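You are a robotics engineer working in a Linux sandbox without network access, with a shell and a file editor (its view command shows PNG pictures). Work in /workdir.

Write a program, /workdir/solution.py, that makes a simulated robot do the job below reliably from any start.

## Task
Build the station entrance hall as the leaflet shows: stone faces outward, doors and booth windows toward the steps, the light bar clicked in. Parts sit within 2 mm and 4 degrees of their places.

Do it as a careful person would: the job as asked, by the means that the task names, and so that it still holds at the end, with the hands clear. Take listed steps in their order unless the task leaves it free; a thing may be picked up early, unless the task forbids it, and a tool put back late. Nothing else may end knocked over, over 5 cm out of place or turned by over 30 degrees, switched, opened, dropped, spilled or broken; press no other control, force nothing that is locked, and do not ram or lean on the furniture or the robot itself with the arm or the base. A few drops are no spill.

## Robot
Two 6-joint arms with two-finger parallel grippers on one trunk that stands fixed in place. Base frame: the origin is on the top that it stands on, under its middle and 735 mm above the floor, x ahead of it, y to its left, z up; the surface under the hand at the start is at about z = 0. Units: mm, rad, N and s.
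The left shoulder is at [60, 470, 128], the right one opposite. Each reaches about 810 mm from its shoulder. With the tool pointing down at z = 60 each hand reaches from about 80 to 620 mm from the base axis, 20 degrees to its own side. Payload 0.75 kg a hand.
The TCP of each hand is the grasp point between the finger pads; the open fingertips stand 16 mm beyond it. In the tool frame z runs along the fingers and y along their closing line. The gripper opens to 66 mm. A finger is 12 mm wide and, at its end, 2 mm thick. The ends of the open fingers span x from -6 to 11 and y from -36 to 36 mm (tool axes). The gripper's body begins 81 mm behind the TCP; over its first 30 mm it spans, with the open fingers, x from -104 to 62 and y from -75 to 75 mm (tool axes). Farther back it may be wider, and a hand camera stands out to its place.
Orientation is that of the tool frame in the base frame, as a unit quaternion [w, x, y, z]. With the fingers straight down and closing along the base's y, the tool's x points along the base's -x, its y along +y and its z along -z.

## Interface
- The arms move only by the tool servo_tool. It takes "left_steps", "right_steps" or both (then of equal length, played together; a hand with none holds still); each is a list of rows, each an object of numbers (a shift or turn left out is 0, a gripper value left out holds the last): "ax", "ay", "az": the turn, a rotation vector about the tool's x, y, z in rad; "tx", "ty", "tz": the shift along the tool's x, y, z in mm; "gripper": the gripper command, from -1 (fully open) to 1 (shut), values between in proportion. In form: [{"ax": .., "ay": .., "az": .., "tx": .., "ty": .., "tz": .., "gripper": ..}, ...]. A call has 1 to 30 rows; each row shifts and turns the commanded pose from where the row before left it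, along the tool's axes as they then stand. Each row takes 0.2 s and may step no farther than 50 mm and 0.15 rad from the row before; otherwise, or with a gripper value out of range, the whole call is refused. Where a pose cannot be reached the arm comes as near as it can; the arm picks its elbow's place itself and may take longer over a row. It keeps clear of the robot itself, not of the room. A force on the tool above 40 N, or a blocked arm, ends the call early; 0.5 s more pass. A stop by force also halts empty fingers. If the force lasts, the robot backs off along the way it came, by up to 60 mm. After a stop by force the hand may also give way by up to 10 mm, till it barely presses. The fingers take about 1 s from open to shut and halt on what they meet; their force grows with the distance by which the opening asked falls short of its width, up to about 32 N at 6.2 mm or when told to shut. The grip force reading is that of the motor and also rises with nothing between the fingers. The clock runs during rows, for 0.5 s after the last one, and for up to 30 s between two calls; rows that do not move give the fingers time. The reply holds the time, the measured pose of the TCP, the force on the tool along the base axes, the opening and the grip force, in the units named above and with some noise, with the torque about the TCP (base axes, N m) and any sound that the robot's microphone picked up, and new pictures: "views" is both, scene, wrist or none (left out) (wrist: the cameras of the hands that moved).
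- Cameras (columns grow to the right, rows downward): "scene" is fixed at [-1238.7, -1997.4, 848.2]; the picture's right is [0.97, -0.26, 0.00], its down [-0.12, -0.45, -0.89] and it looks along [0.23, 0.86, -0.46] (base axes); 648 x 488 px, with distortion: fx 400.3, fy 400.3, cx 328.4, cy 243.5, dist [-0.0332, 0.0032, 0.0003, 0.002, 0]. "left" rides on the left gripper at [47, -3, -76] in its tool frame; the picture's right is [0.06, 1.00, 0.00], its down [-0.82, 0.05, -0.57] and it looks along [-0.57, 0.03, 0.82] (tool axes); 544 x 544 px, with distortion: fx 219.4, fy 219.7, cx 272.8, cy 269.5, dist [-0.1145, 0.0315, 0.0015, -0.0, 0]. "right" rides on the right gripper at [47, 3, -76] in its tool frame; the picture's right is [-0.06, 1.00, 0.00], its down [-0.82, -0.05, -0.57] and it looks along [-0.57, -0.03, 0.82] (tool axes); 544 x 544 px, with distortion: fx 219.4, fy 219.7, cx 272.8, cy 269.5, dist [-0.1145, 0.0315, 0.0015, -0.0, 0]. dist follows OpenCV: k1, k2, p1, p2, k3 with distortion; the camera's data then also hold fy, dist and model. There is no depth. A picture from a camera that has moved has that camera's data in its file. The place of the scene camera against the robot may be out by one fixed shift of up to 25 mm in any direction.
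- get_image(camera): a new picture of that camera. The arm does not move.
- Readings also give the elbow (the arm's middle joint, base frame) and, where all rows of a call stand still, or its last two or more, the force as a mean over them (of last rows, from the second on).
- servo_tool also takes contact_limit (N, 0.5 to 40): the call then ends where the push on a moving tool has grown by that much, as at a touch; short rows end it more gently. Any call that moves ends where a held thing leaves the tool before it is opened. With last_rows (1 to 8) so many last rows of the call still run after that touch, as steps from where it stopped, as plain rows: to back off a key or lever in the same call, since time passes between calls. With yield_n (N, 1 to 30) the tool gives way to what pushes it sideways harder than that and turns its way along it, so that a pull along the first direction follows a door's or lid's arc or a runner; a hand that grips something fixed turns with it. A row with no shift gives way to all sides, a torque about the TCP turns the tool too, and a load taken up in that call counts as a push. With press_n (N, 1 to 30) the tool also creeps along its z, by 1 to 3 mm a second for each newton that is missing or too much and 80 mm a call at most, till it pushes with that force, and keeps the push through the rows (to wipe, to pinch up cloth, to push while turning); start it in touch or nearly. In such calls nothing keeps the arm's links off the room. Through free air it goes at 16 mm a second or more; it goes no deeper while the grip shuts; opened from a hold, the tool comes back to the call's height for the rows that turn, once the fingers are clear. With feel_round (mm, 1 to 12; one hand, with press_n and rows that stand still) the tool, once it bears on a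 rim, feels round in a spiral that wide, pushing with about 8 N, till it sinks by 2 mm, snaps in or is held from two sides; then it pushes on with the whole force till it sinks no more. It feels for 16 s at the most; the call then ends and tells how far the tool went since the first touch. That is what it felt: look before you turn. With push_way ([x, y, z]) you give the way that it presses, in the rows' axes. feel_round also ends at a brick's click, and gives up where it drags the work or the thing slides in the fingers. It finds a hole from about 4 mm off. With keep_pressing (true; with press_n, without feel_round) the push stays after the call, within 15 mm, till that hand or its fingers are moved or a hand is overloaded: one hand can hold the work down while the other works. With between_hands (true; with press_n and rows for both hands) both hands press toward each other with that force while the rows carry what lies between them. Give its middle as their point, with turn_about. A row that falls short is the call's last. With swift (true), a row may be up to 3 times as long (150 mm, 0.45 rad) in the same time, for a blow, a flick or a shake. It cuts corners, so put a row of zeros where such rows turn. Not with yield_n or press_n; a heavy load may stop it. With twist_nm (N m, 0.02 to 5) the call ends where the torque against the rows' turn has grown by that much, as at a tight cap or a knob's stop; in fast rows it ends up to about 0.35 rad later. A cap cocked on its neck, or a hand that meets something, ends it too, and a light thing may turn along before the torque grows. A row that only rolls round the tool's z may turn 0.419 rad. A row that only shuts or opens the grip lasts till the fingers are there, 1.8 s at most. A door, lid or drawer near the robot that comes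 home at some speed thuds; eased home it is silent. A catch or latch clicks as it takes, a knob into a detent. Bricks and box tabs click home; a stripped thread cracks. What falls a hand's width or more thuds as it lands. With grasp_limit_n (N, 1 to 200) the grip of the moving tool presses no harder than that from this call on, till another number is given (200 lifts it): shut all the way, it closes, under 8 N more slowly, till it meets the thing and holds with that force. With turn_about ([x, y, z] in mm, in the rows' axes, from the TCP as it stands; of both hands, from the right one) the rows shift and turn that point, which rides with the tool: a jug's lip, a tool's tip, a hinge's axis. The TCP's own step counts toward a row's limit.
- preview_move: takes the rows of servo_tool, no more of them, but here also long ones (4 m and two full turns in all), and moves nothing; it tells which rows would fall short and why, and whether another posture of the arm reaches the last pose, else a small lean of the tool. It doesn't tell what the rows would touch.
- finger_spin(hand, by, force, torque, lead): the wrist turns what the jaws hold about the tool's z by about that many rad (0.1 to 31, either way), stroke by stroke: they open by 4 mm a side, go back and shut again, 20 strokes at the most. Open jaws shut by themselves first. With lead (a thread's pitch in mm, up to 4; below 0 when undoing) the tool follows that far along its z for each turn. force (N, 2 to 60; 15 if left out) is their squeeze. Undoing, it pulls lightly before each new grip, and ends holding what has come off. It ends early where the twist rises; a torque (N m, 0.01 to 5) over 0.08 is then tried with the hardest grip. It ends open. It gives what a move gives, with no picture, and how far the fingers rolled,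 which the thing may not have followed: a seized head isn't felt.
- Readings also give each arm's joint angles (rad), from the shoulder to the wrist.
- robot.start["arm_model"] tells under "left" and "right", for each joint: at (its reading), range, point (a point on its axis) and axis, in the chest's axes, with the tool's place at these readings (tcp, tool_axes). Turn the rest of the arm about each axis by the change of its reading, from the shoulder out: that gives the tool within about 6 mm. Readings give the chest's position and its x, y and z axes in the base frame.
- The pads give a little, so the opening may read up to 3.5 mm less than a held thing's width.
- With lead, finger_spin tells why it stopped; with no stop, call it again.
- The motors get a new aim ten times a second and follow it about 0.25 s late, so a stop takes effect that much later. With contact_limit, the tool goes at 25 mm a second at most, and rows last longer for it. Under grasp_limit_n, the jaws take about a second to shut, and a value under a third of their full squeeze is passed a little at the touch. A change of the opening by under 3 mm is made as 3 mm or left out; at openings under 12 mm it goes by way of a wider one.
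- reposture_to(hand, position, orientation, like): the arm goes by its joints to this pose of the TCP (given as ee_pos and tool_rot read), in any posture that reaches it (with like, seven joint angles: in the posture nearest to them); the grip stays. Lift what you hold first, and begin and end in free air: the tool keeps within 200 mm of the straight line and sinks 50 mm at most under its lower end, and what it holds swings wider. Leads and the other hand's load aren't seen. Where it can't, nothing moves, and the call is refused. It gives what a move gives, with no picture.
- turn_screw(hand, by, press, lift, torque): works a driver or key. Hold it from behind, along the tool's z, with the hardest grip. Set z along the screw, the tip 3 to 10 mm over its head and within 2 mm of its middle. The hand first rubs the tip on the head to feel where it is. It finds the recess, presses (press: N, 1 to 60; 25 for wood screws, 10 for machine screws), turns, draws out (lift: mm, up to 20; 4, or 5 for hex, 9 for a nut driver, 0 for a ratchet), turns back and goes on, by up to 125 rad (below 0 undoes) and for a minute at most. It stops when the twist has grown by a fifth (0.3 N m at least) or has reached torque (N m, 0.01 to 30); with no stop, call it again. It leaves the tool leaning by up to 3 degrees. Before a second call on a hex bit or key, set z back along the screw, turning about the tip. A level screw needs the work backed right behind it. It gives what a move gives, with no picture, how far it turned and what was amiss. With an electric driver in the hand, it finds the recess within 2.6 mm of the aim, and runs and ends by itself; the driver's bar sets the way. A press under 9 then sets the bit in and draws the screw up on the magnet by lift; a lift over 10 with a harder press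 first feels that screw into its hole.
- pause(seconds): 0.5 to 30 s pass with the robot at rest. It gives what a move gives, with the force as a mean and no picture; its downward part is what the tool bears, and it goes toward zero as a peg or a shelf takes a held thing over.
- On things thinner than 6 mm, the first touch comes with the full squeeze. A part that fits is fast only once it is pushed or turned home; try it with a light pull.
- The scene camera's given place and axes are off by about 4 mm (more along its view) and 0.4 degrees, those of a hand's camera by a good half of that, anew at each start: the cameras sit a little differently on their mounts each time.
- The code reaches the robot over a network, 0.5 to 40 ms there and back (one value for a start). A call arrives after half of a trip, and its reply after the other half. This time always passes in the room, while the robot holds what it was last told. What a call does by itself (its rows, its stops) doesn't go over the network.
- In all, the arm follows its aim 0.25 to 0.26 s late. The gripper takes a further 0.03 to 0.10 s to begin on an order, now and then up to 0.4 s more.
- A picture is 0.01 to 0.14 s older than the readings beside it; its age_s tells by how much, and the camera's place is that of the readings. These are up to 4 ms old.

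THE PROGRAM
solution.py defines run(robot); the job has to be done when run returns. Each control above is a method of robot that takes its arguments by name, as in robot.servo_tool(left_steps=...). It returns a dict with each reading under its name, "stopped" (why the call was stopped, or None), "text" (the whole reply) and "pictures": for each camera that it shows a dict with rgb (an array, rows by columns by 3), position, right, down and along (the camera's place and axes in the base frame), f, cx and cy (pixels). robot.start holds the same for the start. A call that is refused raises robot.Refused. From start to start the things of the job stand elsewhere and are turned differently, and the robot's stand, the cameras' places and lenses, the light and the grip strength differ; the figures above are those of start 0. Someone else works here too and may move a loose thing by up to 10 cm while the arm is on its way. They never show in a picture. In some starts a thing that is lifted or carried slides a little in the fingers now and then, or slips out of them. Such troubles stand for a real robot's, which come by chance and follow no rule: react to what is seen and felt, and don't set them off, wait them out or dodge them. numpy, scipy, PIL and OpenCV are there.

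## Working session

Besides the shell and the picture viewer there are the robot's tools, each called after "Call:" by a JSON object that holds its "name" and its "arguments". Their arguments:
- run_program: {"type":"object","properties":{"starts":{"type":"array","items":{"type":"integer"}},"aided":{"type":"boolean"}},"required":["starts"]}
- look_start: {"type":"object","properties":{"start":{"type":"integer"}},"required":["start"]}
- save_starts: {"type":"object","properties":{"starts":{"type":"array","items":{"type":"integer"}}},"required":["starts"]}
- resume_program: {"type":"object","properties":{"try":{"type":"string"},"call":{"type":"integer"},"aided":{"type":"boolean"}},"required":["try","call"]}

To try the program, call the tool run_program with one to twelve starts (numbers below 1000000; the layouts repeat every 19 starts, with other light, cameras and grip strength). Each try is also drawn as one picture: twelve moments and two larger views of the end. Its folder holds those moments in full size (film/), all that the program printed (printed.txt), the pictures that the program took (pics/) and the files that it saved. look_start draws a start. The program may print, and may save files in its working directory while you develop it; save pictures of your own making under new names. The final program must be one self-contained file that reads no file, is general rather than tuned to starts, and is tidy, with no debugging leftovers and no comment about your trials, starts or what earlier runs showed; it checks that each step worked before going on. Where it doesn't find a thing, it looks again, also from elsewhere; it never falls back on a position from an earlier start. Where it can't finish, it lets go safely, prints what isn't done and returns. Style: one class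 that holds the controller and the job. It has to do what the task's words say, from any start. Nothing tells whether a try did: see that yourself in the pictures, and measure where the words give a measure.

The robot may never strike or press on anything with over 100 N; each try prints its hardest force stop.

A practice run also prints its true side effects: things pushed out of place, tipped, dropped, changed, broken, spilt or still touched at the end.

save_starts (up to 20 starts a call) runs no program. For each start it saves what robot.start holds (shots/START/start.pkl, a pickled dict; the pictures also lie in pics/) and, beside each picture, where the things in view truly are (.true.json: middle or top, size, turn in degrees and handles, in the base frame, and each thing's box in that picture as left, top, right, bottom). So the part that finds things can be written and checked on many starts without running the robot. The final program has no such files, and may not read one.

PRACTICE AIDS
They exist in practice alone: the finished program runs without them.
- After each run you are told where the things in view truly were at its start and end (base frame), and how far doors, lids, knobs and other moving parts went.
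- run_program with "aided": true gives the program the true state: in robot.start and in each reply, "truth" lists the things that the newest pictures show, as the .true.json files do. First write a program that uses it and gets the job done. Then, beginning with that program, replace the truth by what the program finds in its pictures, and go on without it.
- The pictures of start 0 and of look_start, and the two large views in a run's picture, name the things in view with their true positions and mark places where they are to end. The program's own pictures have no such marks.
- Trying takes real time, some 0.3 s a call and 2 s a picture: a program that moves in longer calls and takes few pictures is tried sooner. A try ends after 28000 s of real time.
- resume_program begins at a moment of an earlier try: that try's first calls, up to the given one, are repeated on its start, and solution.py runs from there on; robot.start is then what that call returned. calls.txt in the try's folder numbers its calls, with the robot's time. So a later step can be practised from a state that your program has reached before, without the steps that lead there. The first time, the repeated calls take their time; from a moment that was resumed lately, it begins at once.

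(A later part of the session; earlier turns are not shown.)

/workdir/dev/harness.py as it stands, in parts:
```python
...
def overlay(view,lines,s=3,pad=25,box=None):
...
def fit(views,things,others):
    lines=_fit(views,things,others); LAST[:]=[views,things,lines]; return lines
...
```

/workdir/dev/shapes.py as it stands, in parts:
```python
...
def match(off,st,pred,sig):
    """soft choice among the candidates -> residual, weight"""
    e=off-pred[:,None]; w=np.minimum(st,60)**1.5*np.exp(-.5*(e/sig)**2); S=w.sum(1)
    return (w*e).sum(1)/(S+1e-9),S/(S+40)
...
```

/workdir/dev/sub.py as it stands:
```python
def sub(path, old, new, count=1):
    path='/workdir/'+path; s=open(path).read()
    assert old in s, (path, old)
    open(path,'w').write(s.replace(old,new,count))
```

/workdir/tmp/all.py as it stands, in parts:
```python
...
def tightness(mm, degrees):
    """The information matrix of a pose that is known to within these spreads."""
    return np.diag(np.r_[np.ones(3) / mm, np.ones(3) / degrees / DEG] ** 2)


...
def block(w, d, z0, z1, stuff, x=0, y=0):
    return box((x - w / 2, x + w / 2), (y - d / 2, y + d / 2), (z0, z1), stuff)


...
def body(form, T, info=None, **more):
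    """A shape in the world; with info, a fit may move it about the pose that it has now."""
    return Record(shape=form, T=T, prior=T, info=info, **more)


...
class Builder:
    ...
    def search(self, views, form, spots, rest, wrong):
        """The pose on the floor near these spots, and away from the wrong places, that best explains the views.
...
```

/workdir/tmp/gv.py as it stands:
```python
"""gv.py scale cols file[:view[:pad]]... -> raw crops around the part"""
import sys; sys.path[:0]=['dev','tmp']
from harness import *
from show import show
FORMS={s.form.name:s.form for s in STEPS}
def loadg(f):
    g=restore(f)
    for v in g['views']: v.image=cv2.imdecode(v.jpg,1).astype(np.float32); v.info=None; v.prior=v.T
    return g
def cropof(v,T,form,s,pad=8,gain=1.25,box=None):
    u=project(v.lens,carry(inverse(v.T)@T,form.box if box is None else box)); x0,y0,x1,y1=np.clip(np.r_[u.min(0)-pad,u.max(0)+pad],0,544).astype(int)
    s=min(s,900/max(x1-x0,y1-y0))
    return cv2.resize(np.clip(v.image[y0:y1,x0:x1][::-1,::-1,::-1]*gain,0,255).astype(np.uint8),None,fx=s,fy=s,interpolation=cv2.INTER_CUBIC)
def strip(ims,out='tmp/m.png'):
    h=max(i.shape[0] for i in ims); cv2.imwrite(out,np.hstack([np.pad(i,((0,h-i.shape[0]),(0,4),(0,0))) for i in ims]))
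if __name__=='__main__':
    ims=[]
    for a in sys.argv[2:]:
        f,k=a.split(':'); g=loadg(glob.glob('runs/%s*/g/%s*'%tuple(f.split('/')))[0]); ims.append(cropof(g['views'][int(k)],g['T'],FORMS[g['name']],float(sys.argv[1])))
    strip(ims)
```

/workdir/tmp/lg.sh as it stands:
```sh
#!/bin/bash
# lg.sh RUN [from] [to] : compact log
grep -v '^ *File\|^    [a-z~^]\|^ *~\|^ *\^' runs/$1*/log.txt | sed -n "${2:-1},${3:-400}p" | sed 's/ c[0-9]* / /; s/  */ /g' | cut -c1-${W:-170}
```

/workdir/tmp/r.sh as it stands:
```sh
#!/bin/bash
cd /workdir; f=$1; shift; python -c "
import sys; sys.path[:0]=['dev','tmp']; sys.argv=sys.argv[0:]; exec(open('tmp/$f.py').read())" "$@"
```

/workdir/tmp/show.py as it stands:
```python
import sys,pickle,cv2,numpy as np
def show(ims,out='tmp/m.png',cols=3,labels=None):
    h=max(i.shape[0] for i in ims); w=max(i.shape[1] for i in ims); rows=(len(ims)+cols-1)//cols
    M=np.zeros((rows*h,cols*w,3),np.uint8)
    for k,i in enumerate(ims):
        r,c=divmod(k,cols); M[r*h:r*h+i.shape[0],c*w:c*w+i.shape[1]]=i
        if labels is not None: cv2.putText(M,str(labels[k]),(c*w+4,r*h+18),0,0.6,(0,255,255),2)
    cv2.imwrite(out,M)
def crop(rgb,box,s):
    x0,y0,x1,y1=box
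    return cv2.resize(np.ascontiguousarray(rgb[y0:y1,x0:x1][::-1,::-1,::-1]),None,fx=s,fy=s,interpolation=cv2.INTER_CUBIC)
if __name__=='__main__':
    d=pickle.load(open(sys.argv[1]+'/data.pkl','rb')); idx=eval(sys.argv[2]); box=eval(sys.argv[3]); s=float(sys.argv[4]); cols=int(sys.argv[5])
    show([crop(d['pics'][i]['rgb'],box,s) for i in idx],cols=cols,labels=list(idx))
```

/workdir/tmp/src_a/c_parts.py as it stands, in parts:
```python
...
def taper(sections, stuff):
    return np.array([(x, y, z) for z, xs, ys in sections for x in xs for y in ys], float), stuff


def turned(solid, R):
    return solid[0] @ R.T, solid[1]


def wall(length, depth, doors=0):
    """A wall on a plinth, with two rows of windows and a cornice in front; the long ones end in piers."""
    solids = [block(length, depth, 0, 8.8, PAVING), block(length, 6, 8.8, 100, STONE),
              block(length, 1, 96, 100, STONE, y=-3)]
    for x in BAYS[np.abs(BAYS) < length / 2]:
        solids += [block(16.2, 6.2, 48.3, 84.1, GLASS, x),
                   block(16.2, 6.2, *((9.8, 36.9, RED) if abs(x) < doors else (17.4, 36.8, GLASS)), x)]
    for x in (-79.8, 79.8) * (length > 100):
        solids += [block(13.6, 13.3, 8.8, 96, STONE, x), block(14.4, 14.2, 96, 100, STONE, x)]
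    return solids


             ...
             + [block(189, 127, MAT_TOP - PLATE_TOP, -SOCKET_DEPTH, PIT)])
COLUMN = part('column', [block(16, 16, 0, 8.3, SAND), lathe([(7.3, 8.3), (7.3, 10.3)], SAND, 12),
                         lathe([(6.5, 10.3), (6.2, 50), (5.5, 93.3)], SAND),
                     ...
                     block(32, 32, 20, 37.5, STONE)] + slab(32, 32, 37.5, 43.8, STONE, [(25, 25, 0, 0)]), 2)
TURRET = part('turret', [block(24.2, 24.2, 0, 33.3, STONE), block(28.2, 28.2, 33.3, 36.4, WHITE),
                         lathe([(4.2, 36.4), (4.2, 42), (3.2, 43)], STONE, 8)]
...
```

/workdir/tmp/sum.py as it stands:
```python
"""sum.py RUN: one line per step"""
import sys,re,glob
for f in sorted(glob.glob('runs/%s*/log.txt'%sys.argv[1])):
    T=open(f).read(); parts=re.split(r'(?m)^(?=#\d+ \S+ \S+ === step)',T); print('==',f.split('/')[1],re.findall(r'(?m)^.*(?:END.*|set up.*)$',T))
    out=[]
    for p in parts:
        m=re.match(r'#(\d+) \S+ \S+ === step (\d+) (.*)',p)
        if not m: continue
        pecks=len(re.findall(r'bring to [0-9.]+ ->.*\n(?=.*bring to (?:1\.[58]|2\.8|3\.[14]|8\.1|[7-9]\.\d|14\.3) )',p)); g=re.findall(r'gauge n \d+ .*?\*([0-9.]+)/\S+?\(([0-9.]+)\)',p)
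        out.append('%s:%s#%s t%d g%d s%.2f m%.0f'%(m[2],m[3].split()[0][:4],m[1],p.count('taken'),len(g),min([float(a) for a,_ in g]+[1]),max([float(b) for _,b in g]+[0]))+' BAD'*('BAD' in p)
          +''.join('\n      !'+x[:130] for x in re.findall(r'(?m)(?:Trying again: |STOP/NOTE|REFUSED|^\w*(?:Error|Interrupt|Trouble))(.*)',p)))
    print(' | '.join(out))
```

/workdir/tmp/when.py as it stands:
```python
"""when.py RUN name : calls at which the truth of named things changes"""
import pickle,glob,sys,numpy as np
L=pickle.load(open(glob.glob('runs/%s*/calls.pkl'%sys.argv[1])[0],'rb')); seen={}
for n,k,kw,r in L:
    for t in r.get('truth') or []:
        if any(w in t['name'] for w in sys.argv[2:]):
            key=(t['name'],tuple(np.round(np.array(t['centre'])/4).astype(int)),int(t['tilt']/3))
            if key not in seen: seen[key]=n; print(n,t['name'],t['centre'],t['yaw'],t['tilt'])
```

Call:
{"name": "run_program", "arguments": {"starts": [0,6,10,4], "aided": true}}

```text
start 0: the program ran to its end; ended at 1324 s after 910 calls; force stops 0; side effects: none; picture: runs/030_start0/film.png
truly, at the start (base frame, mm): window wall middle [405.0, 35.0, 59.0], turned -90.0 degrees; door wall middle [350.0, 35.0, 59.0], turned -90.0 degrees; short side wall middle [295.0, 85.0, 59.0], turned -90.0 degrees; double bench middle [133.0, 17.0, 9.0], turned 179.0 degrees; short side wall middle [295.0, -15.0, 59.0], turned -90.0 degrees; ticket booth middle [229.0, -152.0, 27.0], turned 142.0 degrees; column middle [235.0, 135.0, 62.0], turned -90.0 degrees; column middle [235.0, 95.0, 62.0], turned -90.0 degrees; column middle [235.0, 55.0, 62.0], turned -90.0 degrees; column middle [235.0, 15.0, 62.0], turned -90.0 degrees; column middle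 [235.0, -25.0, 62.0], turned -90.0 degrees; column middle [235.0, -65.0, 62.0], turned -90.0 degrees; ceiling frame middle [275.0, -435.0, 20.0], turned -90.0 degrees; gabled roof middle [430.0, -450.0, 31.0], turned -90.0 degrees; clock turret middle [469.0, -153.0, 31.0], turned 145.0 degrees; dome middle [475.0, -312.0, 24.0], turned -90.0 degrees
truly, at the end (base frame, mm): window wall middle [403.0, -200.0, 66.0], turned 90.0 degrees; door wall middle [339.0, -199.0, 66.0], turned -90.0 degrees; short side wall middle [371.0, -280.0, 66.0], turned 0.0 degrees; column middle [305.0, -119.0, 69.0], turned 90.0 degrees; column middle [305.0, -151.0, 69.0], turned 90.0 degrees; column middle [305.0, -183.0, 69.0], turned 90.0 degrees; column middle [305.0, -215.0, 69.0], turned 90.0 degrees; column middle [305.0, -247.0, 69.0], turned 90.0 degrees; column middle [305.0, -279.0, 69.0], turned 180.0 degrees; ceiling frame middle [355.0, -198.0, 127.0], turned -90.0 degrees; gabled roof middle [355.0, -198.0, 155.0], turned -90.0 degrees; clock turret middle [355.0, -198.0, 193.0], turned 0.0 degrees; dome middle [355.0, -197.0, 223.0], turned -154.0 degrees; stepped podium middle [344.0, -200.0, 15.0], turned -90.0 degrees; green project board middle [450.0, -200.0, 8.0], turned -90.0 degrees; entrance hall leaflet middle [607.0, -200.0, 142.0], turned -90.0 degrees

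start 6: the program ran to its end; ended at 1082 s after 739 calls; force stops 0; side effects: none; picture: runs/030_start6/film.png
truly, at the start (base frame, mm): window wall middle [405.0, 35.0, 59.0], turned -90.0 degrees; door wall middle [350.0, 35.0, 59.0], turned -90.0 degrees; short side wall middle [295.0, 85.0, 59.0], turned -90.0 degrees; double bench middle [192.0, -39.0, 18.0], turned -38.0 degrees; short side wall middle [295.0, -15.0, 59.0], turned -90.0 degrees; double bench middle [128.0, -246.0, 9.0], turned 111.0 degrees; ticket booth middle [132.0, -129.0, 18.0], turned -55.0 degrees; column middle [235.0, 135.0, 62.0], turned -90.0 degrees; column middle [235.0, 95.0, 62.0], turned -90.0 degrees; column middle [235.0, 55.0, 62.0], turned -90.0 degrees; column middle [235.0, 15.0, 62.0], turned -90.0 degrees; column middle [235.0, -25.0, 62.0], turned -90.0 degrees; column middle [235.0, -65.0, 62.0], turned -90.0 degrees; ceiling frame middle [275.0, -435.0, 20.0], turned -90.0 degrees; gabled roof middle [414.0, -446.0, 31.0], turned -90.0 degrees; clock turret middle [454.0, 111.0, 31.0], turned 90.0 degrees
truly, at the end (base frame, mm): window wall middle [403.0, -199.0, 66.0], turned 90.0 degrees; door wall middle [339.0, -200.0, 66.0], turned -90.0 degrees; short side wall middle [371.0, -279.0, 66.0], turned 0.0 degrees; short side wall middle [370.0, -119.0, 66.0], turned -180.0 degrees; column middle [304.0, -120.0, 69.0], turned 0.0 degrees; column middle [304.0, -151.0, 69.0], turned 90.0 degrees; column middle [305.0, -183.0, 69.0], turned -90.0 degrees; column middle [305.0, -215.0, 69.0], turned -89.0 degrees; column middle [305.0, -247.0, 69.0], turned -90.0 degrees; column middle [305.0, -279.0, 69.0], turned -180.0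 degrees; ceiling frame middle [353.0, -200.0, 127.0], turned -90.0 degrees; gabled roof middle [414.0, -446.0, 31.0], turned -90.0 degrees; clock turret middle [454.0, 111.0, 31.0], turned 90.0 degrees; dome middle [455.0, -321.0, 24.0], turned -173.0 degrees; light bar middle [458.0, -200.0, 13.0], turned -90.0 degrees; stepped podium middle [344.0, -199.0, 15.0], turned -90.0 degrees
KeyboardInterrupt: too many troubles

start 10: the program ran to its end; ended at 1748 s after 1052 calls; force stops 0; side effects: none; picture: runs/030_start10/film.png
truly, at the start (base frame, mm): window wall middle [405.0, 35.0, 59.0], turned -90.0 degrees; door wall middle [350.0, 35.0, 59.0], turned -90.0 degrees; short side wall middle [295.0, 85.0, 59.0], turned -90.0 degrees; double bench middle [151.0, -40.0, 9.0], turned 2.0 degrees; short side wall middle [295.0, -15.0, 59.0], turned -90.0 degrees; double bench middle [115.0, -336.0, 9.0], turned -47.0 degrees; ticket booth middle [117.0, 28.0, 18.0], turned -178.0 degrees; column middle [235.0, 135.0, 62.0], turned -90.0 degrees; column middle [235.0, 95.0, 62.0], turned -90.0 degrees; column middle [235.0, 55.0, 62.0], turned -90.0 degrees; column middle [235.0, 15.0, 62.0], turned -90.0 degrees; column middle [235.0, -25.0, 62.0], turned -90.0 degrees; column middle [235.0, -65.0, 62.0], turned -90.0 degrees; ceiling frame middle [275.0, -435.0, 20.0], turned -90.0 degrees; gabled roof middle [430.0, -450.0, 31.0], turned -90.0 degrees; clock turret middle [474.0, -186.0, 31.0], turned -12.0 degrees
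truly, at the end (base frame, mm): window wall middle [402.0, -200.0, 66.0], turned 90.0 degrees; door wall middle [338.0, -199.0, 66.0], turned -90.0 degrees; short side wall middle [370.0, -280.0, 66.0], turned -1.0 degrees; short side wall middle [370.0, -120.0, 66.0], turned 180.0 degrees; column middle [304.0, -119.0, 69.0], turned 90.0 degrees; column middle [304.0, -152.0, 69.0], turned 90.0 degrees; column middle [304.0, -183.0, 69.0], turned 89.0 degrees; column middle [303.0, -216.0, 69.0], turned 90.0 degrees; column middle [303.0, -248.0, 69.0], turned -90.0 degrees; column middle [303.0, -280.0, 69.0], turned 179.0 degrees; ceiling frame middle [352.0, -200.0, 127.0], turned -90.0 degrees; gabled roof middle [430.0, -450.0, 31.0], turned -90.0 degrees; clock turret middle [474.0, -186.0, 31.0], turned -12.0 degrees; dome middle [477.0, -255.0, 24.0], turned 30.0 degrees; light bar middle [128.0, -170.0, 4.0], turned 83.0 degrees; stepped podium middle [343.0, -200.0, 15.0], turned -90.0 degrees
KeyboardInterrupt: too many troubles

start 4: the program ran to its end; ended at 1223 s after 868 calls; force stops 0; side effects: none; picture: runs/030_start4/film.png
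truly, at the start (base frame, mm): window wall middle [405.0, 35.0, 59.0], turned -90.0 degrees; door wall middle [350.0, 35.0, 59.0], turned -90.0 degrees; short side wall middle [295.0, 85.0, 59.0], turned -90.0 degrees; double bench middle [203.0, -104.0, 18.0], turned -15.0 degrees; short side wall middle [295.0, -15.0, 59.0], turned -90.0 degrees; double bench middle [101.0, -236.0, 9.0], turned 109.0 degrees; ticket booth middle [194.0, 2.0, 27.0], turned 107.0 degrees; column middle [235.0, 135.0, 62.0], turned -90.0 degrees; column middle [235.0, 95.0, 62.0], turned -90.0 degrees; column middle [235.0, 55.0, 62.0], turned -90.0 degrees; column middle [235.0, 15.0, 62.0], turned -90.0 degrees; column middle [235.0, -25.0, 62.0], turned -90.0 degrees; column middle [235.0, -65.0, 62.0], turned -90.0 degrees; ceiling frame middle [259.0, -412.0, 20.0], turned 104.0 degrees; gabled roof middle [430.0, -450.0, 31.0], turned -90.0 degrees; clock turret middle [475.0, -82.0, 31.0], turned -90.0 degrees
truly, at the end (base frame, mm): window wall middle [402.0, -200.0, 66.0], turned 90.0 degrees; door wall middle [338.0, -200.0, 66.0], turned -90.0 degrees; short side wall middle [370.0, -280.0, 66.0], turned 0.0 degrees; short side wall middle [371.0, -120.0, 66.0], turned -180.0 degrees; column middle [304.0, -120.0, 69.0], turned 90.0 degrees; column middle [304.0, -152.0, 69.0], turned 90.0 degrees; column middle [304.0, -184.0, 69.0], turned -1.0 degrees; column middle [304.0, -215.0, 69.0], turned 90.0 degrees; column middle [304.0, -247.0, 69.0], turned 90.0 degrees; column middle [304.0, -280.0, 69.0], turned 180.0 degrees; ceiling frame middle [353.0, -200.0, 127.0], turned -90.0 degrees; gabled roof middle [430.0, -450.0, 31.0], turned -90.0 degrees; dome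 middle [473.0, -303.0, 24.0], turned 14.0 degrees; light bar middle [458.0, -200.0, 13.0], turned -90.0 degrees; stepped podium middle [343.0, -200.0, 15.0], turned -90.0 degrees; green project board middle [450.0, -200.0, 8.0], turned -90.0 degrees
KeyboardInterrupt: too many troubles
```

```bash
cd /workdir; python tmp/sum.py 030
```

```text
== 030_start0 ['#57 101s c42 set up; missing []', '#910 1324s c324 END wall 1819 rss 460 MB']
0:benc#57 t1 g4 s0.51 m1 | 1:benc#94 t1 g4 s0.56 m1 | 2:boot#133 t1 g4 s0.61 m2 | 3:wind#176 t1 g5 s0.79 m1 | 4:side#219 t1 g4 s0.74 m2 | 5:side#253 t1 g5 s0.66 m1 | 6:door#298 t1 g5 s0.74 m2 | 7:colu#341 t1 g4 s0.58 m2 | 8:colu#377 t1 g10 s0.45 m1 | 9:colu#459 t1 g6 s0.54 m1 | 10:colu#515 t1 g4 s0.53 m1 | 11:colu#550 t1 g4 s0.45 m2 | 12:colu#585 t1 g4 s0.62 m1 | 13:ceil#620 t1 g6 s0.75 m4 | 14:ligh#669 t2 g5 s0.89 m1
      ! None | heard: snap | 15:roof#746 t1 g4 s0.85 m1 | 16:turr#787 t1 g12 s0.73 m1 | 17:dome#867 t1 g4 s0.62 m1 BAD
== 030_start10 ["#67 112s c70 set up; missing ['light bar']", '#1052 1748s c605 END wall 2157 rss 483 MB']
0:benc#67 t1 g4 s0.68 m2 | 1:benc#109 t1 g4 s0.64 m0 | 2:boot#149 t1 g4 s0.67 m1 | 3:wind#189 t1 g4 s0.79 m2 | 4:side#223 t1 g5 s0.76 m2 | 5:side#264 t1 g4 s0.63 m1 | 6:door#300 t1 g4 s0.69 m1 | 7:colu#334 t1 g4 s0.63 m1 | 8:colu#368 t1 g4 s0.56 m1 | 9:colu#402 t1 g4 s0.62 m1 | 10:colu#439 t1 g5 s0.64 m1 | 11:colu#485 t1 g4 s0.52 m4 | 12:colu#520 t1 g8 s0.79 m2 | 13:ceil#591 t1 g4 s0.80 m1 | 14:ligh#631 t0 g0 s1.00 m0
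      !the light bar is not in sight.
      !the light bar is not in sight.
      !the light bar is not in sight.
      !the light bar is not in sight.
      !: too many troubles
== 030_start4 ['#57 93s c37 set up; missing []', '#868 1223s c306 END wall 1686 rss 496 MB']
0:benc#57 t1 g4 s0.63 m1 | 1:benc#98 t1 g4 s0.62 m1 | 2:boot#135 t1 g6 s0.81 m3 | 3:wind#197 t1 g4 s0.80 m1 | 4:side#230 t1 g4 s0.69 m2 | 5:side#266 t1 g4 s0.64 m1 | 6:door#300 t1 g4 s0.74 m1 | 7:colu#334 t1 g4 s0.59 m2 | 8:colu#369 t1 g4 s0.48 m1 | 9:colu#404 t1 g4 s0.54 m2 | 10:colu#439 t2 g26 s0.53 m1 BAD
      !the column does not go into its place. | 11:colu#615 t1 g4 s0.54 m1 | 12:colu#653 t1 g17 s0.59 m14 BAD | 13:ceil#786 t1 g4 s0.79 m1 | 14:ligh#829 t0 g0 s1.00 m0
      !no grip is found for the light bar.
      !no grip is found for the light bar.
      !no grip is found for the light bar.
      !no grip is found for the light bar.
      !: too many troubles
== 030_start6 ['#57 99s c42 set up; missing []', '#739 1082s c266 END wall 1383 rss 484 MB']
0:benc#57 t1 g4 s0.62 m1 | 1:benc#96 t1 g4 s0.59 m5 BAD | 2:boot#135 t1 g5 s0.72 m1 | 3:wind#181 t1 g4 s0.79 m2 | 4:side#215 t1 g5 s0.70 m1 | 5:side#256 t1 g4 s0.64 m1 | 6:door#292 t1 g4 s0.69 m1 | 7:colu#325 t1 g4 s0.62 m2 | 8:colu#358 t1 g4 s0.45 m1 | 9:colu#391 t1 g4 s0.52 m1 | 10:colu#424 t1 g4 s0.53 m2 | 11:colu#457 t1 g4 s0.53 m1 | 12:colu#491 t2 g18 s0.57 m2
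      !the column does not go into its place. | 13:ceil#662 t1 g4 s0.77 m1 | 14:ligh#700 t0 g0 s1.00 m0
      !no grip is found for the light bar.
      !no grip is found for the light bar.
      !no grip is found for the light bar.
      !no grip is found for the light bar.
      !: too many troubles
```

```bash
cd /workdir
cat > tmp/st.sh <<'EOF'
#!/bin/bash
# st.sh RUN STEP : log of one step
bash tmp/lg.sh $1 1 99999 | awk -v s="=== step $2 " 'index($0,"=== step"){p=index($0,s)} p' | sed 's/^#\([0-9]*\) [0-9]*s/\1/'
EOF
bash tmp/st.sh 030_start0 13 | grep -v bring | tail -5;  bash tmp/st.sh 030_start0 14 | cut -c1-150; python tmp/when.py 030_start0 podium frame
```

```text
 at (353.2 -201.2 135.7) yaw -89.9 tilt 0.1 truth [ 354. -201. 136.] -90 0 goal [1.3 -1.2 8.7 | 0.0 -0.0 0.1]
664 gauge n 540 *0.76/1.7(1.9) 0.76/1.7(1.9) 0.44/2.1(8.1) change [-0.1 0.1 -0.3 | 0.2 1.2 0.1] cams 1.2/0.33 1.2/0.77
 at (352.8 -198.5 126.5) yaw -89.8 tilt 0.3 truth [ 354. -198. 127.] -90 0 goal [0.8 1.5 -0.5 | 0.2 -0.2 0.2]
669 gauge n 575 *0.79/2.2(1.1) 0.79/2.1(1.1) 0.25/3.4(22.2) change [0.1 0.4 -0.6 | 0.2 0.1 0.1] cams 1.3/0.34 1.3/0.79
 at (352.2 -199.6 126.4) yaw -89.9 tilt 0.2 truth [ 353. -199. 127.] -90 0 goal [0.1 0.4 -0.6 | 0.2 0.1 0.1]
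669 === step 14 light bar
679 inspect light bar merit 0.95 share 0.83 at (475.1 53.1 13.8) yaw 91.4 tilt 0.0 truth [475. 53. 13.] -89 0
681 take left light bar point [0 0 5] axis [0. 1. 0.] cost 0.1 tool z [ 0.01 -0.17 -0.98] x [ 0.04 -0.98 0.17]
685 refine share 0.92 n 219 [-3.1 2.6 -0.0 | 0.0 0.0 0.0]
687 refine share 0.90 n 190 [-0.1 -0.3 -0.1 | 0.0 0.0 0.1]
691 taken opening 11.9 [-0.8 0.0 2.4 | 0.0 -0.1 -0.0]
691 set down at [ 152. -142. 0.] up [0. 0. 1.]
694 gauge n 144 0.91/0.6(0.9) 0.91/0.4(0.9) *0.90/1.4(1.0) change [-0.1 0.5 -0.1 | 0.7 0.4 -0.2] cams 0.5/0.69
 at (167.5 -127.0 21.1) yaw 89.1 tilt 1.5 truth [ 169. -127. 20.] -91 2
709 inspect light bar merit 0.82 share 0.77 at (166.0 -130.7 5.2) yaw 89.3 tilt 0.0 truth [ 167. -131. 4.] -91 0
709 take right light bar point [0 0 5] axis [0. 1. 0.] cost 0.0 tool z [ 0. 0. -1.] x [-0. -1. 0.]
713 refine share 0.91 n 149 [0.2 -0.4 -0.1 | 0.0 0.0 -0.1]
715 refine share 0.90 n 166 [0.1 -0.1 -0.2 | 0.0 0.0 -0.1]
718 taken opening 11.9 [-0.9 -0.0 -0.5 | 0.0 -0.4 -0.0]
725 gauge n 187 *0.90/0.7(0.8) 0.90/0.7(0.8) 0.74/0.9(4.8) change [-0.1 0.4 0.6 | 0.1 -0.2 0.2] cams 0.8/0.68 0.7/0.82
 at (369.0 -195.3 155.6) yaw -89.8 tilt 1.0 truth [ 370. -195. 155.] 90 1 goal [-2.1 4.8 29.5 | 1.0 0.1 0.2]
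726 bring to 17.3 -> [-0.1 2.1 16.4 | 0.4 0.1 0.0] F [1.2 0.4 1. ]
727 bring to 15.3 -> [0.6 1.3 14.4 | 0.4 -0.0 0.5] F [-0.3 0.6 1.3]
729 gauge n 187 *0.89/0.8(0.4) 0.89/0.8(0.4) 0.85/0.8(1.4) change [-0.1 -0.0 -0.0 | -0.0 -0.3 0.2] cams 0.5/0.68 0.5/0.82
 at (371.9 -198.8 140.4) yaw -89.5 tilt 0.3 truth [ 373. -199. 140.] 90 0 goal [0.9 1.2 14.4 | 0.3 -0.1 0.5]
730 bring to 9.8 -> [0.2 -0.2 8.2 | 0.1 0.0 0.1] F [1.4 0.8 0.5]
731 bring to 8.1 -> [0.0 -1.0 8.5 | -0.0 -0.0 0.1] F [ 3.1 2.7 -0.2]
732 bring to -2.0 -> [0.0 0.9 1.6 | 0.3 -0.2 0.0] F [1.9 1.3 9.1]
733 bring to -4.0 -> [0.7 1.3 1.6 | 0.6 -0.3 0.3] F [ 0.2 0.7 10.5]
734 bring to -7.0 -> [2.3 1.2 1.3 | 0.8 -0.7 0.0] F [-1.1 0.3 13.7]
 #735 STOP/NOTE None | heard: snap
735 bring to -10.0 -> [2.8 0.8 0.7 | 0.7 -1.2 -0.0] F [-0.2 -1.4 14.4]
736 bring to -13.0 -> [2.3 1.4 0.7 | 1.0 -1.3 0.0] F [-3.2 -5.1 17.4]
737 bring to -16.0 -> [2.9 2.1 0.4 | 1.4 -1.4 -0.0] F [-0.1 -2.9 20.8]
738 bring to -19.0 -> [4.7 2.9 0.3 | 1.7 -1.9 0.2] F [-0.8 -2. 23.9]
739 bring to -1.0 -> [-0.3 0.2 0.5 | -0.2 0.1 0.4] F [-2.6 -2.2 -0.1]
741 gauge n 177 *0.90/1.0(0.7) 0.90/0.9(0.8) 0.86/1.0(1.0) change [-0.1 -0.1 0.5 | -0.1 -0.2 0.2] cams 0.6/0.70 0.5/0.81
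 at (370.8 -199.9 126.7) yaw -89.7 tilt 0.4 truth [ 371. -200. 126.] 90 0 goal [-0.2 0.1 0.7 | -0.4 0.1 0.3]
746 gauge n 213 *0.91/1.5(0.7) 0.91/1.5(0.8) 0.89/1.4(1.0) change [0.3 -0.0 0.5 | 0.1 -0.2 -0.3] cams 0.9/0.71 0.7/0.83
 at (371.1 -200.1 126.6) yaw -90.0 tilt 0.3 truth [ 372. -200. 126.] 90 0 goal [0.1 -0.1 0.5 | 0.0 -0.3 0.0]
1 ceiling frame [275.0, -435.0, 20.0] -90.0 0
272 stepped podium [343.0, -200.0, 15.0] -90.0 0
640 ceiling frame [275.0, -436.0, 47.0] -90.0 0
642 ceiling frame [354.0, -201.0, 150.0] -90.0 2
647 ceiling frame [357.0, -200.0, 138.0] -90.0 1
648 ceiling frame [353.0, -200.0, 137.0] -90.0 0
651 ceiling frame [352.0, -199.0, 133.0] -90.0 0
653 ceiling frame [354.0, -199.0, 130.0] -90.0 2
735 ceiling frame [355.0, -199.0, 127.0] -90.0 0
738 ceiling frame [357.0, -197.0, 127.0] -90.0 0
835 ceiling frame [359.0, -199.0, 127.0] -90.0 0
```

```bash
cd /workdir; cat > tmp/pk.sh <<'EOF'
#!/bin/bash
# pk.sh RUN STEP : pecks of one step, compactly
bash tmp/st.sh $1 $2 | python -c "
import sys,re
o=''
for l in sys.stdin:
    m=re.match(r'(\d+) bring to (\S+) -> \[(\S+) (\S+) (\S+) \| (\S+) (\S+) (\S+)\] F \[ *(\S+) +(\S+) +(\S+?) *\]',l)
    if m: o+=' %s>(%s %s %s)'%(m[2],m[3],m[4],m[5])+('F%d'%float(m[11]) if float(m[11])>3.5 else '')
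    elif l.startswith(' at'): o+=' '+re.sub(r'yaw (\S+) tilt \S+ ',r'\1 ',l.strip())
    elif 'gauge' in l: o+='\n'+l.split()[0]+' '+re.search(r'\*\S+',l)[0]
    elif 'refine' not in l: o+='\n'+l.strip()
print(o)"
EOF
bash tmp/pk.sh 030_start0 16 | cut -c1-290; bash tmp/pk.sh 030_start4 10 | cut -c1-290 | head -14
```

```text
787 === step 16 turret
795 inspect turret merit 0.85 share 0.69 at (469.0 -152.9 32.0) yaw 144.9 tilt 0.0 truth [ 469. -153. 31.] 145 0
795 take right turret point [ 0 0 30] axis [0. 1. 0.] cost 3.4 tool z [-0.28 0.19 -0.94] x [ 0.77 -0.53 -0.34]
804 taken opening 26.7 [-0.4 -0.0 -1.1 | 0.0 -0.1 0.0]
810 *0.80/1.1(0.8) at (347.8 -202.9 223.8) 0.2 truth [ 349. -203. 223.] 0 1 goal [-4.2 -2.5 31.2 | 0.3 -0.9 0.1] 12.3>(-3.3 -0.5 12.4) 10.2>(-1.3 -1.7 8.3)
814 *0.73/1.2(0.3) at (350.9 -202.2 200.9) -0.3 truth [ 352. -202. 200.] 0 1 goal [-1.8 -2.0 8.3 | -0.3 1.0 -0.3] 4.4>(1.3 -0.5 6.5) 2.7>(-0.5 0.4 2.9) -2.4>(1.9 1.0 1.6)F8
819 *0.78/0.8(0.6) at (355.2 -199.5 194.2) 0.2 truth [ 355. -199. 193.] 0 1 goal [2.8 1.0 1.6 | 0.3 0.1 0.1] 8.6>(1.8 0.4 9.9) 9.6>(3.2 0.7 9.3)
823 *0.74/1.1(0.4) at (355.1 -199.4 201.8) 0.4 truth [ 356. -199. 201.] 1 1 goal [2.8 0.6 9.2 | -0.9 -0.1 0.3] 4.4>(1.1 0.6 6.5) 2.7>(2.0 -0.2 5.9)F4 8.9>(0.2 -0.8 8.8) 4.4>(2.0 1.6 6.0)F4 2.7>(4.0 1.5 6.3)F5 8.9>(1.6 -0.3 10.8) 9.9>(2.9 -0.8 8.7)
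832 *0.73/1.1(0.3) at (355.7 -201.0 200.7) 0.3 truth [ 356. -201. 201.] 0 1 goal [3.4 -0.8 8.1 | -0.3 -0.2 0.3] 4.3>(3.0 1.1 4.1) 2.6>(2.7 -0.0 2.0) -2.5>(6.5 1.1 1.0)F7
837 *0.76/1.0(1.1) at (357.8 -199.5 194.7) 0.1 truth [ 359. -199. 194.] 0 1 goal [5.6 0.8 2.1 | -0.2 -0.5 0.1] 8.8>(4.7 2.5 10.3) 9.8>(3.1 1.3 10.8)
841 *0.73/1.2(1.2) at (356.0 -199.4 202.9) 0.0 truth [ 356. -199. 202.] 0 1 goal [3.9 0.9 10.3 | -0.2 -0.8 -0.0] 4.3>(4.0 1.8 5.5)F5 8.8>(1.9 -1.4 9.1) 4.3>(4.7 -0.1 6.9) 8.8>(2.1 -0.2 6.9) 9.8>(2.1 0.8 10.2)
848 *0.75/1.1(0.3) at (354.4 -199.6 202.8) 0.1 truth [ 355. -199. 202.] 0 0 goal [2.0 0.7 10.1 | -0.2 0.1 0.0] 4.2>(3.2 -0.6 6.0) 2.5>(2.6 0.6 1.2) -2.6>(4.2 1.3 1.5)F8
853 *0.78/0.8(1.1) at (356.1 -199.3 194.5) 0.5 truth [ 357. -198. 193.] 1 1 goal [3.9 1.2 1.9 | 0.3 -0.3 0.4] 9.1>(3.5 2.3 8.5) 10.1>(3.9 1.5 8.6)
857 *0.73/1.1(0.9) at (356.4 -199.1 200.9) 0.0 truth [ 357. -198. 200.] 0 0 goal [4.0 1.1 8.3 | -0.5 0.1 0.0] 4.6>(3.0 0.2 6.1) 2.9>(2.1 0.2 3.2) -2.2>(5.8 1.5 1.4)F10
862 *0.79/0.9(1.3) at (356.9 -199.1 194.2) 0.3 truth [ 358. -198. 193.] 1 0 goal [4.5 1.3 1.6 | 0.1 0.2 0.2]
867 *0.79/1.2(1.4) at (355.1 -199.3 193.6) 0.0 truth [ 356. -198. 193.] 0 0 goal [2.6 0.9 1.0 | -0.4 0.2 -0.1]

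439 === step 10 column
442 take right column point [ 0 0 86] axis [0. 1. 0.] cost 0.1 tool z [-0.01 0.17 -0.98] x [-0.07 0.98 0.17]
453 taken opening 9.9 [1.3 -0.0 -2.9 | 0.0 0.2 0.0]
460 *0.58/2.5(0.9) at (302.3 -186.3 96.8) 90.2 truth [ 302. -185. 96.] 90 0 goal [-1.6 -2.0 27.8 | 0.4 0.3 0.2] 11.0>(1.0 0.1 10.7) 9.0>(0.3 -0.3 8.2)
464 *0.56/2.6(0.9) at (304.0 -184.2 77.8) 90.0 truth [ 304. -183. 76.] 89 0 goal [0.2 0.6 8.8 | 0.9 0.2 -0.0] 3.5>(-0.5 0.5 3.9) 1.8>(-0.4 0.4 3.0) -2.0>(-0.3 0.6 1.5)F11
469 *0.54/2.6(0.7) at (303.1 -183.8 71.3) 90.2 truth [ 303. -183. 69.] 90 1 goal [-0.5 0.6 2.3 | 0.5 -0.1 0.2] 8.0>(-1.5 -1.2 8.7) 9.0>(1.2 -0.6 9.6)
473 *0.55/2.9(0.5) at (305.0 -184.4 78.2) 90.1 truth [ 305. -184. 76.] 89 1 goal [1.6 -0.1 9.2 | 0.4 -0.3 0.1] 3.5>(1.1 1.6 7.0)F9 8.0>(-3.7 -1.6 7.4) 3.5>(-2.3 0.6 7.1)F10 8.0>(-1.6 1.3 6.9) 9.0>(1.5 1.2 11.1)
480 *0.56/2.8(0.6) at (304.5 -183.1 80.0) 89.8 truth [ 305. -182. 78.] 89 1 goal [1.0 0.7 11.0 | -0.2 -0.2 -0.2] 3.5>(-0.3 0.6 3.4) 1.8>(-0.6 0.2 1.8)F3 -2.0>(-0.2 0.5 1.8)F12
485 *0.55/2.7(0.8) at (303.3 -183.4 71.1) 90.2 truth [ 303. -183. 69.] 90 1 goal [-0.3 1.1 2.1 | 0.6 -0.2 0.2] 8.0>(-0.1 1.0 7.3) 9.0>(-0.1 0.1 9.2)
489 *0.55/2.8(0.3) at (303.8 -183.6 78.4) 90.0 truth [ 304. -183. 76.] 90 2 goal [-0.0 0.3 9.3 | -0.1 0.1 0.0] 3.5>(1.1 1.6 7.2)F12 8.0>(0.5 0.8 7.0) 3.5>(-1.0 -0.7 2.1) 1.8>(-1.2 -0.7 2.0) -2.0>(-0.6 -0.5 2.0)F8
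496 *0.53/2.7(1.0) at (303.2 -183.9 71.2) 89.9 truth [ 303. -183. 69.] 90 0 goal [-0.4 0.7 2.2 | 0.7 -0.1 -0.1] 8.0>(-0.6 0.6 6.0) 9.0>(-0.6 -4.4 8.2)
500 *0.54/2.7(0.3) at (303.3 -187.5 76.7) 89.9 truth [ 303. -187. 75.] 90 2 goal [-0.5 -4.2 7.7 | -0.7 0.3 -0.1] 3.5>(0.1 -2.4 6.5)F11 8.0>(-1.1 -3.0 7.0) 3.5>(-0.9 -1.3 6.5)F12 8.0>(-0.8 -1.3 7.3) 9.0>(-0.1 -0.6 9.2)
507 *0.56/2.8(0.2) at (303.3 -184.6 78.4) 90.0 truth [ 303. -184. 76.] 90 1 goal [-0.4 -0.6 9.4 | 0.1 0.1 -0.0] 3.5>(-0.1 0.9 3.0) 1.8>(-0.3 0.8 1.9)F3 -2.0>(-0.1 0.8 1.9)F11
```

```bash
cd /workdir; bash tmp/r.sh bench 029,030_start4 ; cat > tmp/e.py <<'EOF'
import sys; sys.path[:0]=['dev']
from sub import sub
P='src/c_parts.py'
sub(P,"def turned(",'''def foot(w, d, height, stuff):
    """A block whose lower edges are bevelled."""
    return taper([(z, (cut - w / 2, w / 2 - cut), (cut - d / 2, d / 2 - cut))
                  for z, cut in ((0, 1), (1, 0), (height, 0))], stuff)


def turned(''')
sub(P,"block(length, depth, 0, 8.8, PAVING)","foot(length, depth, 8.8, PAVING)")
sub(P,"block(16, 16, 0, 8.3, SAND)","foot(16, 16, 8.3, SAND)")
sub(P,"block(24.2, 24.2, 0, 33.3, STONE)","foot(24.2, 24.2, 33.3, STONE)")
EOF
python tmp/e.py; echo; bash tmp/r.sh bench 029,030_start4; cat tmp/dall.sh; ls tmp/d*.py
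```

```text
column        n 78 mean [-0.37 -0.53  0.74  0.17] sd [0.67 0.96 1.41 0.63] share 0.61 min 0.38 repeat 0.75
bench         n  8 mean [-0.38 -0.52 -0.3  -0.04] sd [0.87 0.23 0.99 0.43] share 0.67 min 0.61 repeat 0.53
booth         n  6 mean [ 1.49 -1.01 -0.53 -0.26] sd [0.41 0.42 0.32 0.43] share 0.84 min 0.81 repeat 0.39
window wall   n  4 mean [ 0.72 -0.18  0.95 -0.22] sd [0.41 0.28 0.3  0.1 ] share 0.81 min 0.76 repeat 0.76
side wall     n  8 mean [ 0.53 -0.27  0.29  0.13] sd [0.51 1.54 0.81 0.59] share 0.73 min 0.57 repeat 1.19
door wall     n  4 mean [ 0.03  0.03  0.29 -0.05] sd [0.28 0.19 0.26 0.04] share 0.75 min 0.71 repeat 0.18
ceiling frame n  4 mean [-0.03  0.47  0.07  0.07] sd [0.31 0.42 0.39 0.07] share 0.80 min 0.76 repeat 0.09

column        n 78 mean [-0.38 -0.45  0.51  0.19] sd [0.67 0.95 1.39 0.64] share 0.61 min 0.38 repeat 0.69
bench         n  8 mean [-0.38 -0.52 -0.3  -0.04] sd [0.87 0.23 0.99 0.43] share 0.67 min 0.61 repeat 0.53
booth         n  6 mean [ 1.49 -1.01 -0.53 -0.26] sd [0.41 0.42 0.32 0.43] share 0.84 min 0.81 repeat 0.39
window wall   n  4 mean [ 0.73 -0.18  0.95 -0.22] sd [0.41 0.28 0.3  0.09] share 0.81 min 0.76 repeat 0.76
side wall     n  8 mean [ 0.54 -0.25  0.26  0.17] sd [0.52 1.51 0.85 0.61] share 0.72 min 0.59 repeat 1.21
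door wall     n  4 mean [ 0.04 -0.01  0.26 -0.04] sd [0.26 0.06 0.24 0.04] share 0.76 min 0.72 repeat 0.12
ceiling frame n  4 mean [-0.03  0.47  0.07  0.07] sd [0.31 0.42 0.39 0.07] share 0.80 min 0.76 repeat 0.09
export OMP_NUM_THREADS=1
python3 tmp/det.py 0 2 4 6 8 10 12 14 16 18 > tmp/dA.txt 2>&1 & python3 tmp/det.py 1 3 5 7 9 11 13 15 17 > tmp/dB.txt 2>&1; wait; cat tmp/dA.txt tmp/dB.txt > tmp/d.txt
tmp/det.py
```

```bash
cd /workdir; cat tmp/det.py; cat > tmp/t3.py <<'EOF'
from gv import *
ims=[]
for f in('0464','0469'):
    g=loadg(glob.glob('runs/030_start4/g/%s*'%f)[0]); form=FORMS[g['name']]; b=body(form,g['T'],tightness(.01,.01))
    for v in g['views']: v.info=tightness(.01,.01)
    L=fit(g['views'],[b],g['others'])
    for v in g['views']: ims.append(overlay(v,L,6,8))
strip(ims)
EOF
bash tmp/r.sh t3
```

```text
"""offline replay of a survey: plate detection, calibration, detection"""
import sys; sys.path[:0]=['dev','tmp']
from gt import *
ORDER=[ROOF,FRAME,DOOR_WALL,WINDOW_WALL,SIDE_WALL,SIDE_WALL]+[COLUMN]*6+[BAR,TURRET,BOOTH,BENCH,BENCH,DOME]
def judge(n,form,T):
    c=carry(T,form.middle); C=[t for t in TR[n] if SH.get(t['name']) is form]
    tilt=np.degrees(np.arccos(np.clip(T[2,2],-1,1)))
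    if not C: return 'no truth %s yaw %.0f tilt %.0f'%(c.round(),heading(T)/DEG,tilt),False
    t=min(C,key=lambda t:np.linalg.norm(t['centre']-c)); m=360/form.turns if form is not DOME else 1e-3; dy=(heading(T)/DEG-t['yaw']+m/2)%m-m/2
    bad=np.linalg.norm(c-t['centre'])>4 or (abs(dy)>6 and t['tilt']<40) or abs(tilt-t['tilt'])>8
    return 'd %s yaw %.1f tilt %.0f/%d'%((c-t['centre']).round(1),dy,tilt,t['tilt']),bad
class Fake(Builder):
    def __init__(s,n):
        s.n=n; s.d=load(n); s.start=pickle.load(open(f'shots/{n}/start.pkl','rb')); Builder.__init__(s,s); s.true=scenery(n)[-1].T; s.rows_=[]
    def get_image(s,camera): return dict(pictures={camera:s.p})
    def view(s,i):
        s.p=s.d['pics'][i]; arm=s.right if s.p['hand']=='right' else s.left; arm.q=s.p['q']; v=s.snap(arm); v.n=i
        W=s.plate.T@inverse(s.true) if s.plate else np.eye(4); k=HANDS.index(arm.name)
        v.screens=hand_bodies(s.tool(arm),66)+hand_bodies(W@s.p['tools'][1-k],66); return v
    def note(s,form,thing,gain,area):
        thing.text='%d %-13s area %6.0f q %5.2f share %.2f merit %.2f '%(s.n,form.name,area,gain/(area+1),thing.share,thing.merit); t,bad=judge(s.n,form,s.true@inverse(s.plate.T)@thing.T); thing.text+=t+' BAD'*bool(bad)
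        print('   ',thing.text,flush=True)
    def first(s):
        v=s.view(0); ok=s.find_plate(v); print(s.n,'plate',ok and d6(offset(s.plate.T,s.true)),'%.2f'%v.share); return v
    def reg(s,v):
        ok=s.register(v); e=d6(offset(s.true@inverse(s.plate.T)@v.T,s.d['pics'][v.n]['Tfit']))
        return '%d:%s%.2f(%.0f)'%(v.n,'' if ok else 'NO',v.share,np.linalg.norm(e[:3]))
if __name__=='__main__':
  for n in map(int,sys.argv[1:]):
    b=Fake(n); t0=time.time(); V=[b.first()]; out=[]
    for i in range(1,14): V.append(b.view(i)); out.append(b.reg(V[-1]))
    print(n,' '.join(out),'%.0fs'%(time.time()-t0)); missing=list(ORDER)
    for rnd in range(2):
        for v in V: digest(v,b.scenery+b.things)
        for form in list(missing):
            th=b.locate(V,form)
            if th:
                print(th.text,'TAKEN'); b.things.append(th); missing=[f for i,f in enumerate(missing) if i!=[g is form for g in missing].index(True)]
                for v in V: paint(v,[th])
        if rnd==0:
            out=[]
            for i in range(14,21): V.append(b.view(i)); out.append(b.reg(V[-1]))
            print(n,'left',' '.join(out),'%.0fs'%(time.time()-t0))
    print(n,'missing',[f.name for f in missing],'%.0fs'%(time.time()-t0))
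```

View /workdir/tmp/m.png

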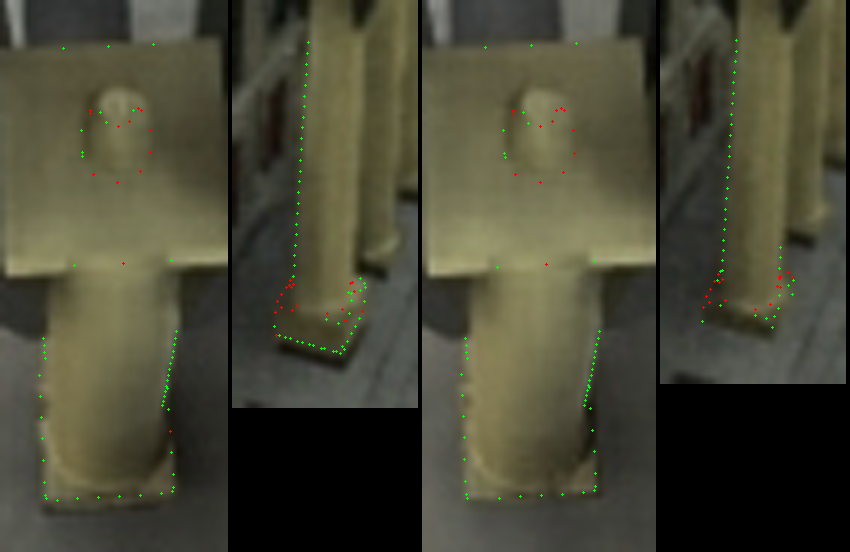

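```bash
cd /workdir; bash tmp/pk.sh 030_start6 12 | cut -c1-250 | head -12; bash tmp/pk.sh 030_start4 12 | cut -c1-250 | head -12
```

```text
491 === step 12 column
494 take right column point [ 0 0 86] axis [0. 1. 0.] cost 0.8 tool z [-0.02 0.5 -0.87] x [-0.03 0.87 0.5 ]
505 taken opening 9.9 [3.8 0.0 -4.5 | -0.0 0.5 -0.0]
511 *0.69/2.4(1.7) at (301.7 -122.2 96.6) 89.2 truth [ 302. -121. 96.] 90 1 goal [-2.5 -3.7 27.6 | -1.3 0.6 -0.8] 11.0>(1.0 0.6 12.0) 9.0>(-2.1 0.4 10.9)
515 *0.75/3.1(1.0) at (301.5 -120.0 79.3) 90.3 truth [ 302. -119. 80.] 91 1 goal [-2.3 -0.7 10.3 | -0.3 0.1 0.3] 3.5>(-3.4 -0.4 4.7)F10 8.0>(0.3 -2.8 7.0) 3.5>(-0.2 1.3 4.3)F6 8.0>(0.2 0.3 8.7) 9.0>(-0.8 0.8 8.5)
522 *0.75/3.0(0.9) at (303.1 -119.4 77.0) 90.1 truth [ 303. -118. 78.] 91 1 goal [-0.7 -0.0 8.0 | -0.4 0.1 0.1] 3.5>(-0.9 0.9 4.0) 1.8>(-0.3 -0.6 4.0) 8.0>(0.2 -3.2 6.9) 3.5>(0.4 0.7 3.8) 1.8>(0.7 0.6 3.9)F6 8.0>(0.8 -1.2 8.5) 9.0>(2.4 -0.0 10.5)
531 *0.75/3.1(0.3) at (305.8 -119.8 79.4) 90.0 truth [ 306. -118. 80.] 90 2 goal [2.5 0.1 10.4 | 0.2 -0.5 -0.0] 3.5>(1.3 0.7 4.3)F6 1.8>(1.4 0.7 4.2)F10 8.0>(-1.4 -1.9 4.4) 3.5>(0.7 -0.1 3.8) 1.8>(0.8 -0.5 3.8) 8.0>(-1.4 -0.2 8.3) 9.0>(0.6 -0.3 8.8)
540 *0.76/3.5(0.3) at (303.9 -120.2 77.9) 90.3 truth [ 304. -118. 79.] 91 2 goal [0.5 -0.6 8.9 | -0.1 -0.3 0.3] 3.5>(0.4 0.0 3.8)F6 1.8>(0.6 -0.0 3.8)F9 8.0>(0.1 -2.8 7.4) 3.5>(-1.0 0.4 4.6) 1.8>(-0.6 0.3 3.7)F6 8.0>(-0.1 -3.0 5.6) 9.0>(0.5 1.3 11.1)
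549 *0.77/3.2(0.1) at (304.3 -118.6 79.9) 90.2 truth [ 305. -117. 81.] 91 2 goal [0.8 1.1 10.9 | 0.1 -0.1 0.2] 3.5>(0.2 1.3 3.5) 1.8>(0.4 0.5 3.7) 8.0>(1.5 -0.7 4.8) 3.5>(0.3 -0.6 3.5) 1.8>(0.6 -0.7 3.6)F4 8.0>(-0.5 -2.1 5.2) 9.0>(0.2 0.5 9.6)
558 *0.79/3.1(0.3) at (304.0 -118.8 78.9) 89.9 truth [ 304. -117. 80.] 90 2 goal [0.3 1.1 9.9 | 0.2 0.0 -0.1] 3.5>(0.5 1.0 3.6) 1.8>(0.5 -0.3 3.9)F7 8.0>(-0.5 -3.0 5.4) 3.5>(1.9 -0.9 4.4)F3 8.0>(1.0 -2.3 7.6) 9.0>(-1.2 -0.7 8.0)
566 *0.74/3.3(0.3) at (302.5 -120.7 76.9) 89.9 truth [ 303. -119. 78.] 90 2 goal [-1.4 -1.2 7.9 | -0.2 0.3 -0.1] 3.5>(0.6 1.3 4.4) 8.0>(-3.4 -5.2 6.1) 3.5>(0.3 1.2 5.6) 1.8>(2.3 1.7 4.2) 8.0>(0.7 0.6 9.6) 9.0>(-0.4 0.1 10.2)

653 === step 12 column
656 take right column point [ 0 0 86] axis [0. 1. 0.] cost 0.8 tool z [-0.03 0.5 -0.87] x [-0.06 0.86 0.5 ]
667 taken opening 10.5 [0.5 0.0 0.0 | -0.0 0.3 0.0]
673 *0.65/2.9(1.1) at (303.3 -118.9 96.4) 89.7 truth [ 303. -119. 96.] 89 0 goal [-0.6 0.5 27.4 | -0.3 0.2 -0.3] 11.0>(-2.1 2.4 9.6) 9.0>(-1.3 0.4 10.2)
677 *0.63/3.6(6.7) at (304.0 -116.3 81.7) 90.1 truth [ 303. -119. 79.] 89 1 goal [1.3 7.1 12.8 | 4.0 -1.3 0.0] 3.5>(-0.3 1.6 7.3) 8.0>(0.0 1.1 7.4) 3.5>(0.2 0.1 7.2) 1.8>(0.4 -0.1 7.4)F5 8.0>(-0.7 -1.3 11.2) 9.0>(0.1 -0.1 11.0)
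685 *0.61/3.6(14.5) at (301.0 -126.9 74.4) 91.2 truth [ 303. -123. 78.] 89 3 BAD goal [-4.8 -14.5 6.0 | -7.7 2.8 0.9] 3.5>(-0.8 -2.1 1.2) 1.8>(0.5 -2.4 2.1) -2.0>(0.9 -0.4 1.2)
690 *0.64/3.1(1.2) at (305.4 -119.9 71.3) 88.5 truth [ 306. -117. 74.] 88 5 goal [2.7 -0.0 2.4 | 0.1 -1.1 -1.5] 8.0>(2.1 0.6 7.2) 9.0>(-0.8 0.9 7.7)
694 *0.69/3.2(2.4) at (302.9 -117.9 77.8) 89.7 truth [ 303. -116. 80.] 89 5 goal [-0.9 3.1 8.8 | 1.5 0.0 -0.3] 3.5>(0.8 -1.2 5.1) 1.8>(1.0 -0.7 3.6)F9 -2.0>(0.9 -0.7 3.5)F14
699 *0.66/3.1(2.8) at (303.6 -121.7 71.6) 88.5 truth [ 305. -119. 74.] 89 3 goal [-0.2 -3.1 2.7 | -1.2 0.2 -1.5] 8.0>(-2.0 -4.3 7.6) 9.0>(0.5 -1.0 8.9)
703 *0.68/3.1(2.2) at (304.9 -119.6 79.1) 91.4 truth [ 306. -117. 81.] 91 4 goal [1.5 1.4 10.1 | 1.3 -0.4 1.4] 3.5>(-1.0 0.1 5.6) 1.8>(0.3 0.1 3.9)F4 8.0>(0.4 -0.2 10.5) 3.5>(0.4 0.2 3.9) 1.8>(0.3 -0.2 3.9)F4 8.0>(0.9 -2.5 7.0) 9.0>(-0.4 0.3 9.3)
712 *0.67/3.2(1.5) at (303.8 -118.9 78.7) 89.7 truth [ 304. -117. 80.] 89 3 goal [0.0 1.6 9.7 | 0.9 -0.0 -0.3] 3.5>(1.4 -0.2 4.2)F3 1.8>(1.5 -0.3 4.2)F4 8.0>(-1.0 -0.2 6.5) 3.5>(-0.0 0.8 3.8) 1.8>(0.0 0.6 4.0) 8.0>(-0.4 -1.6 4.5) 9.0>(0.5 -0.3 10.8)
```

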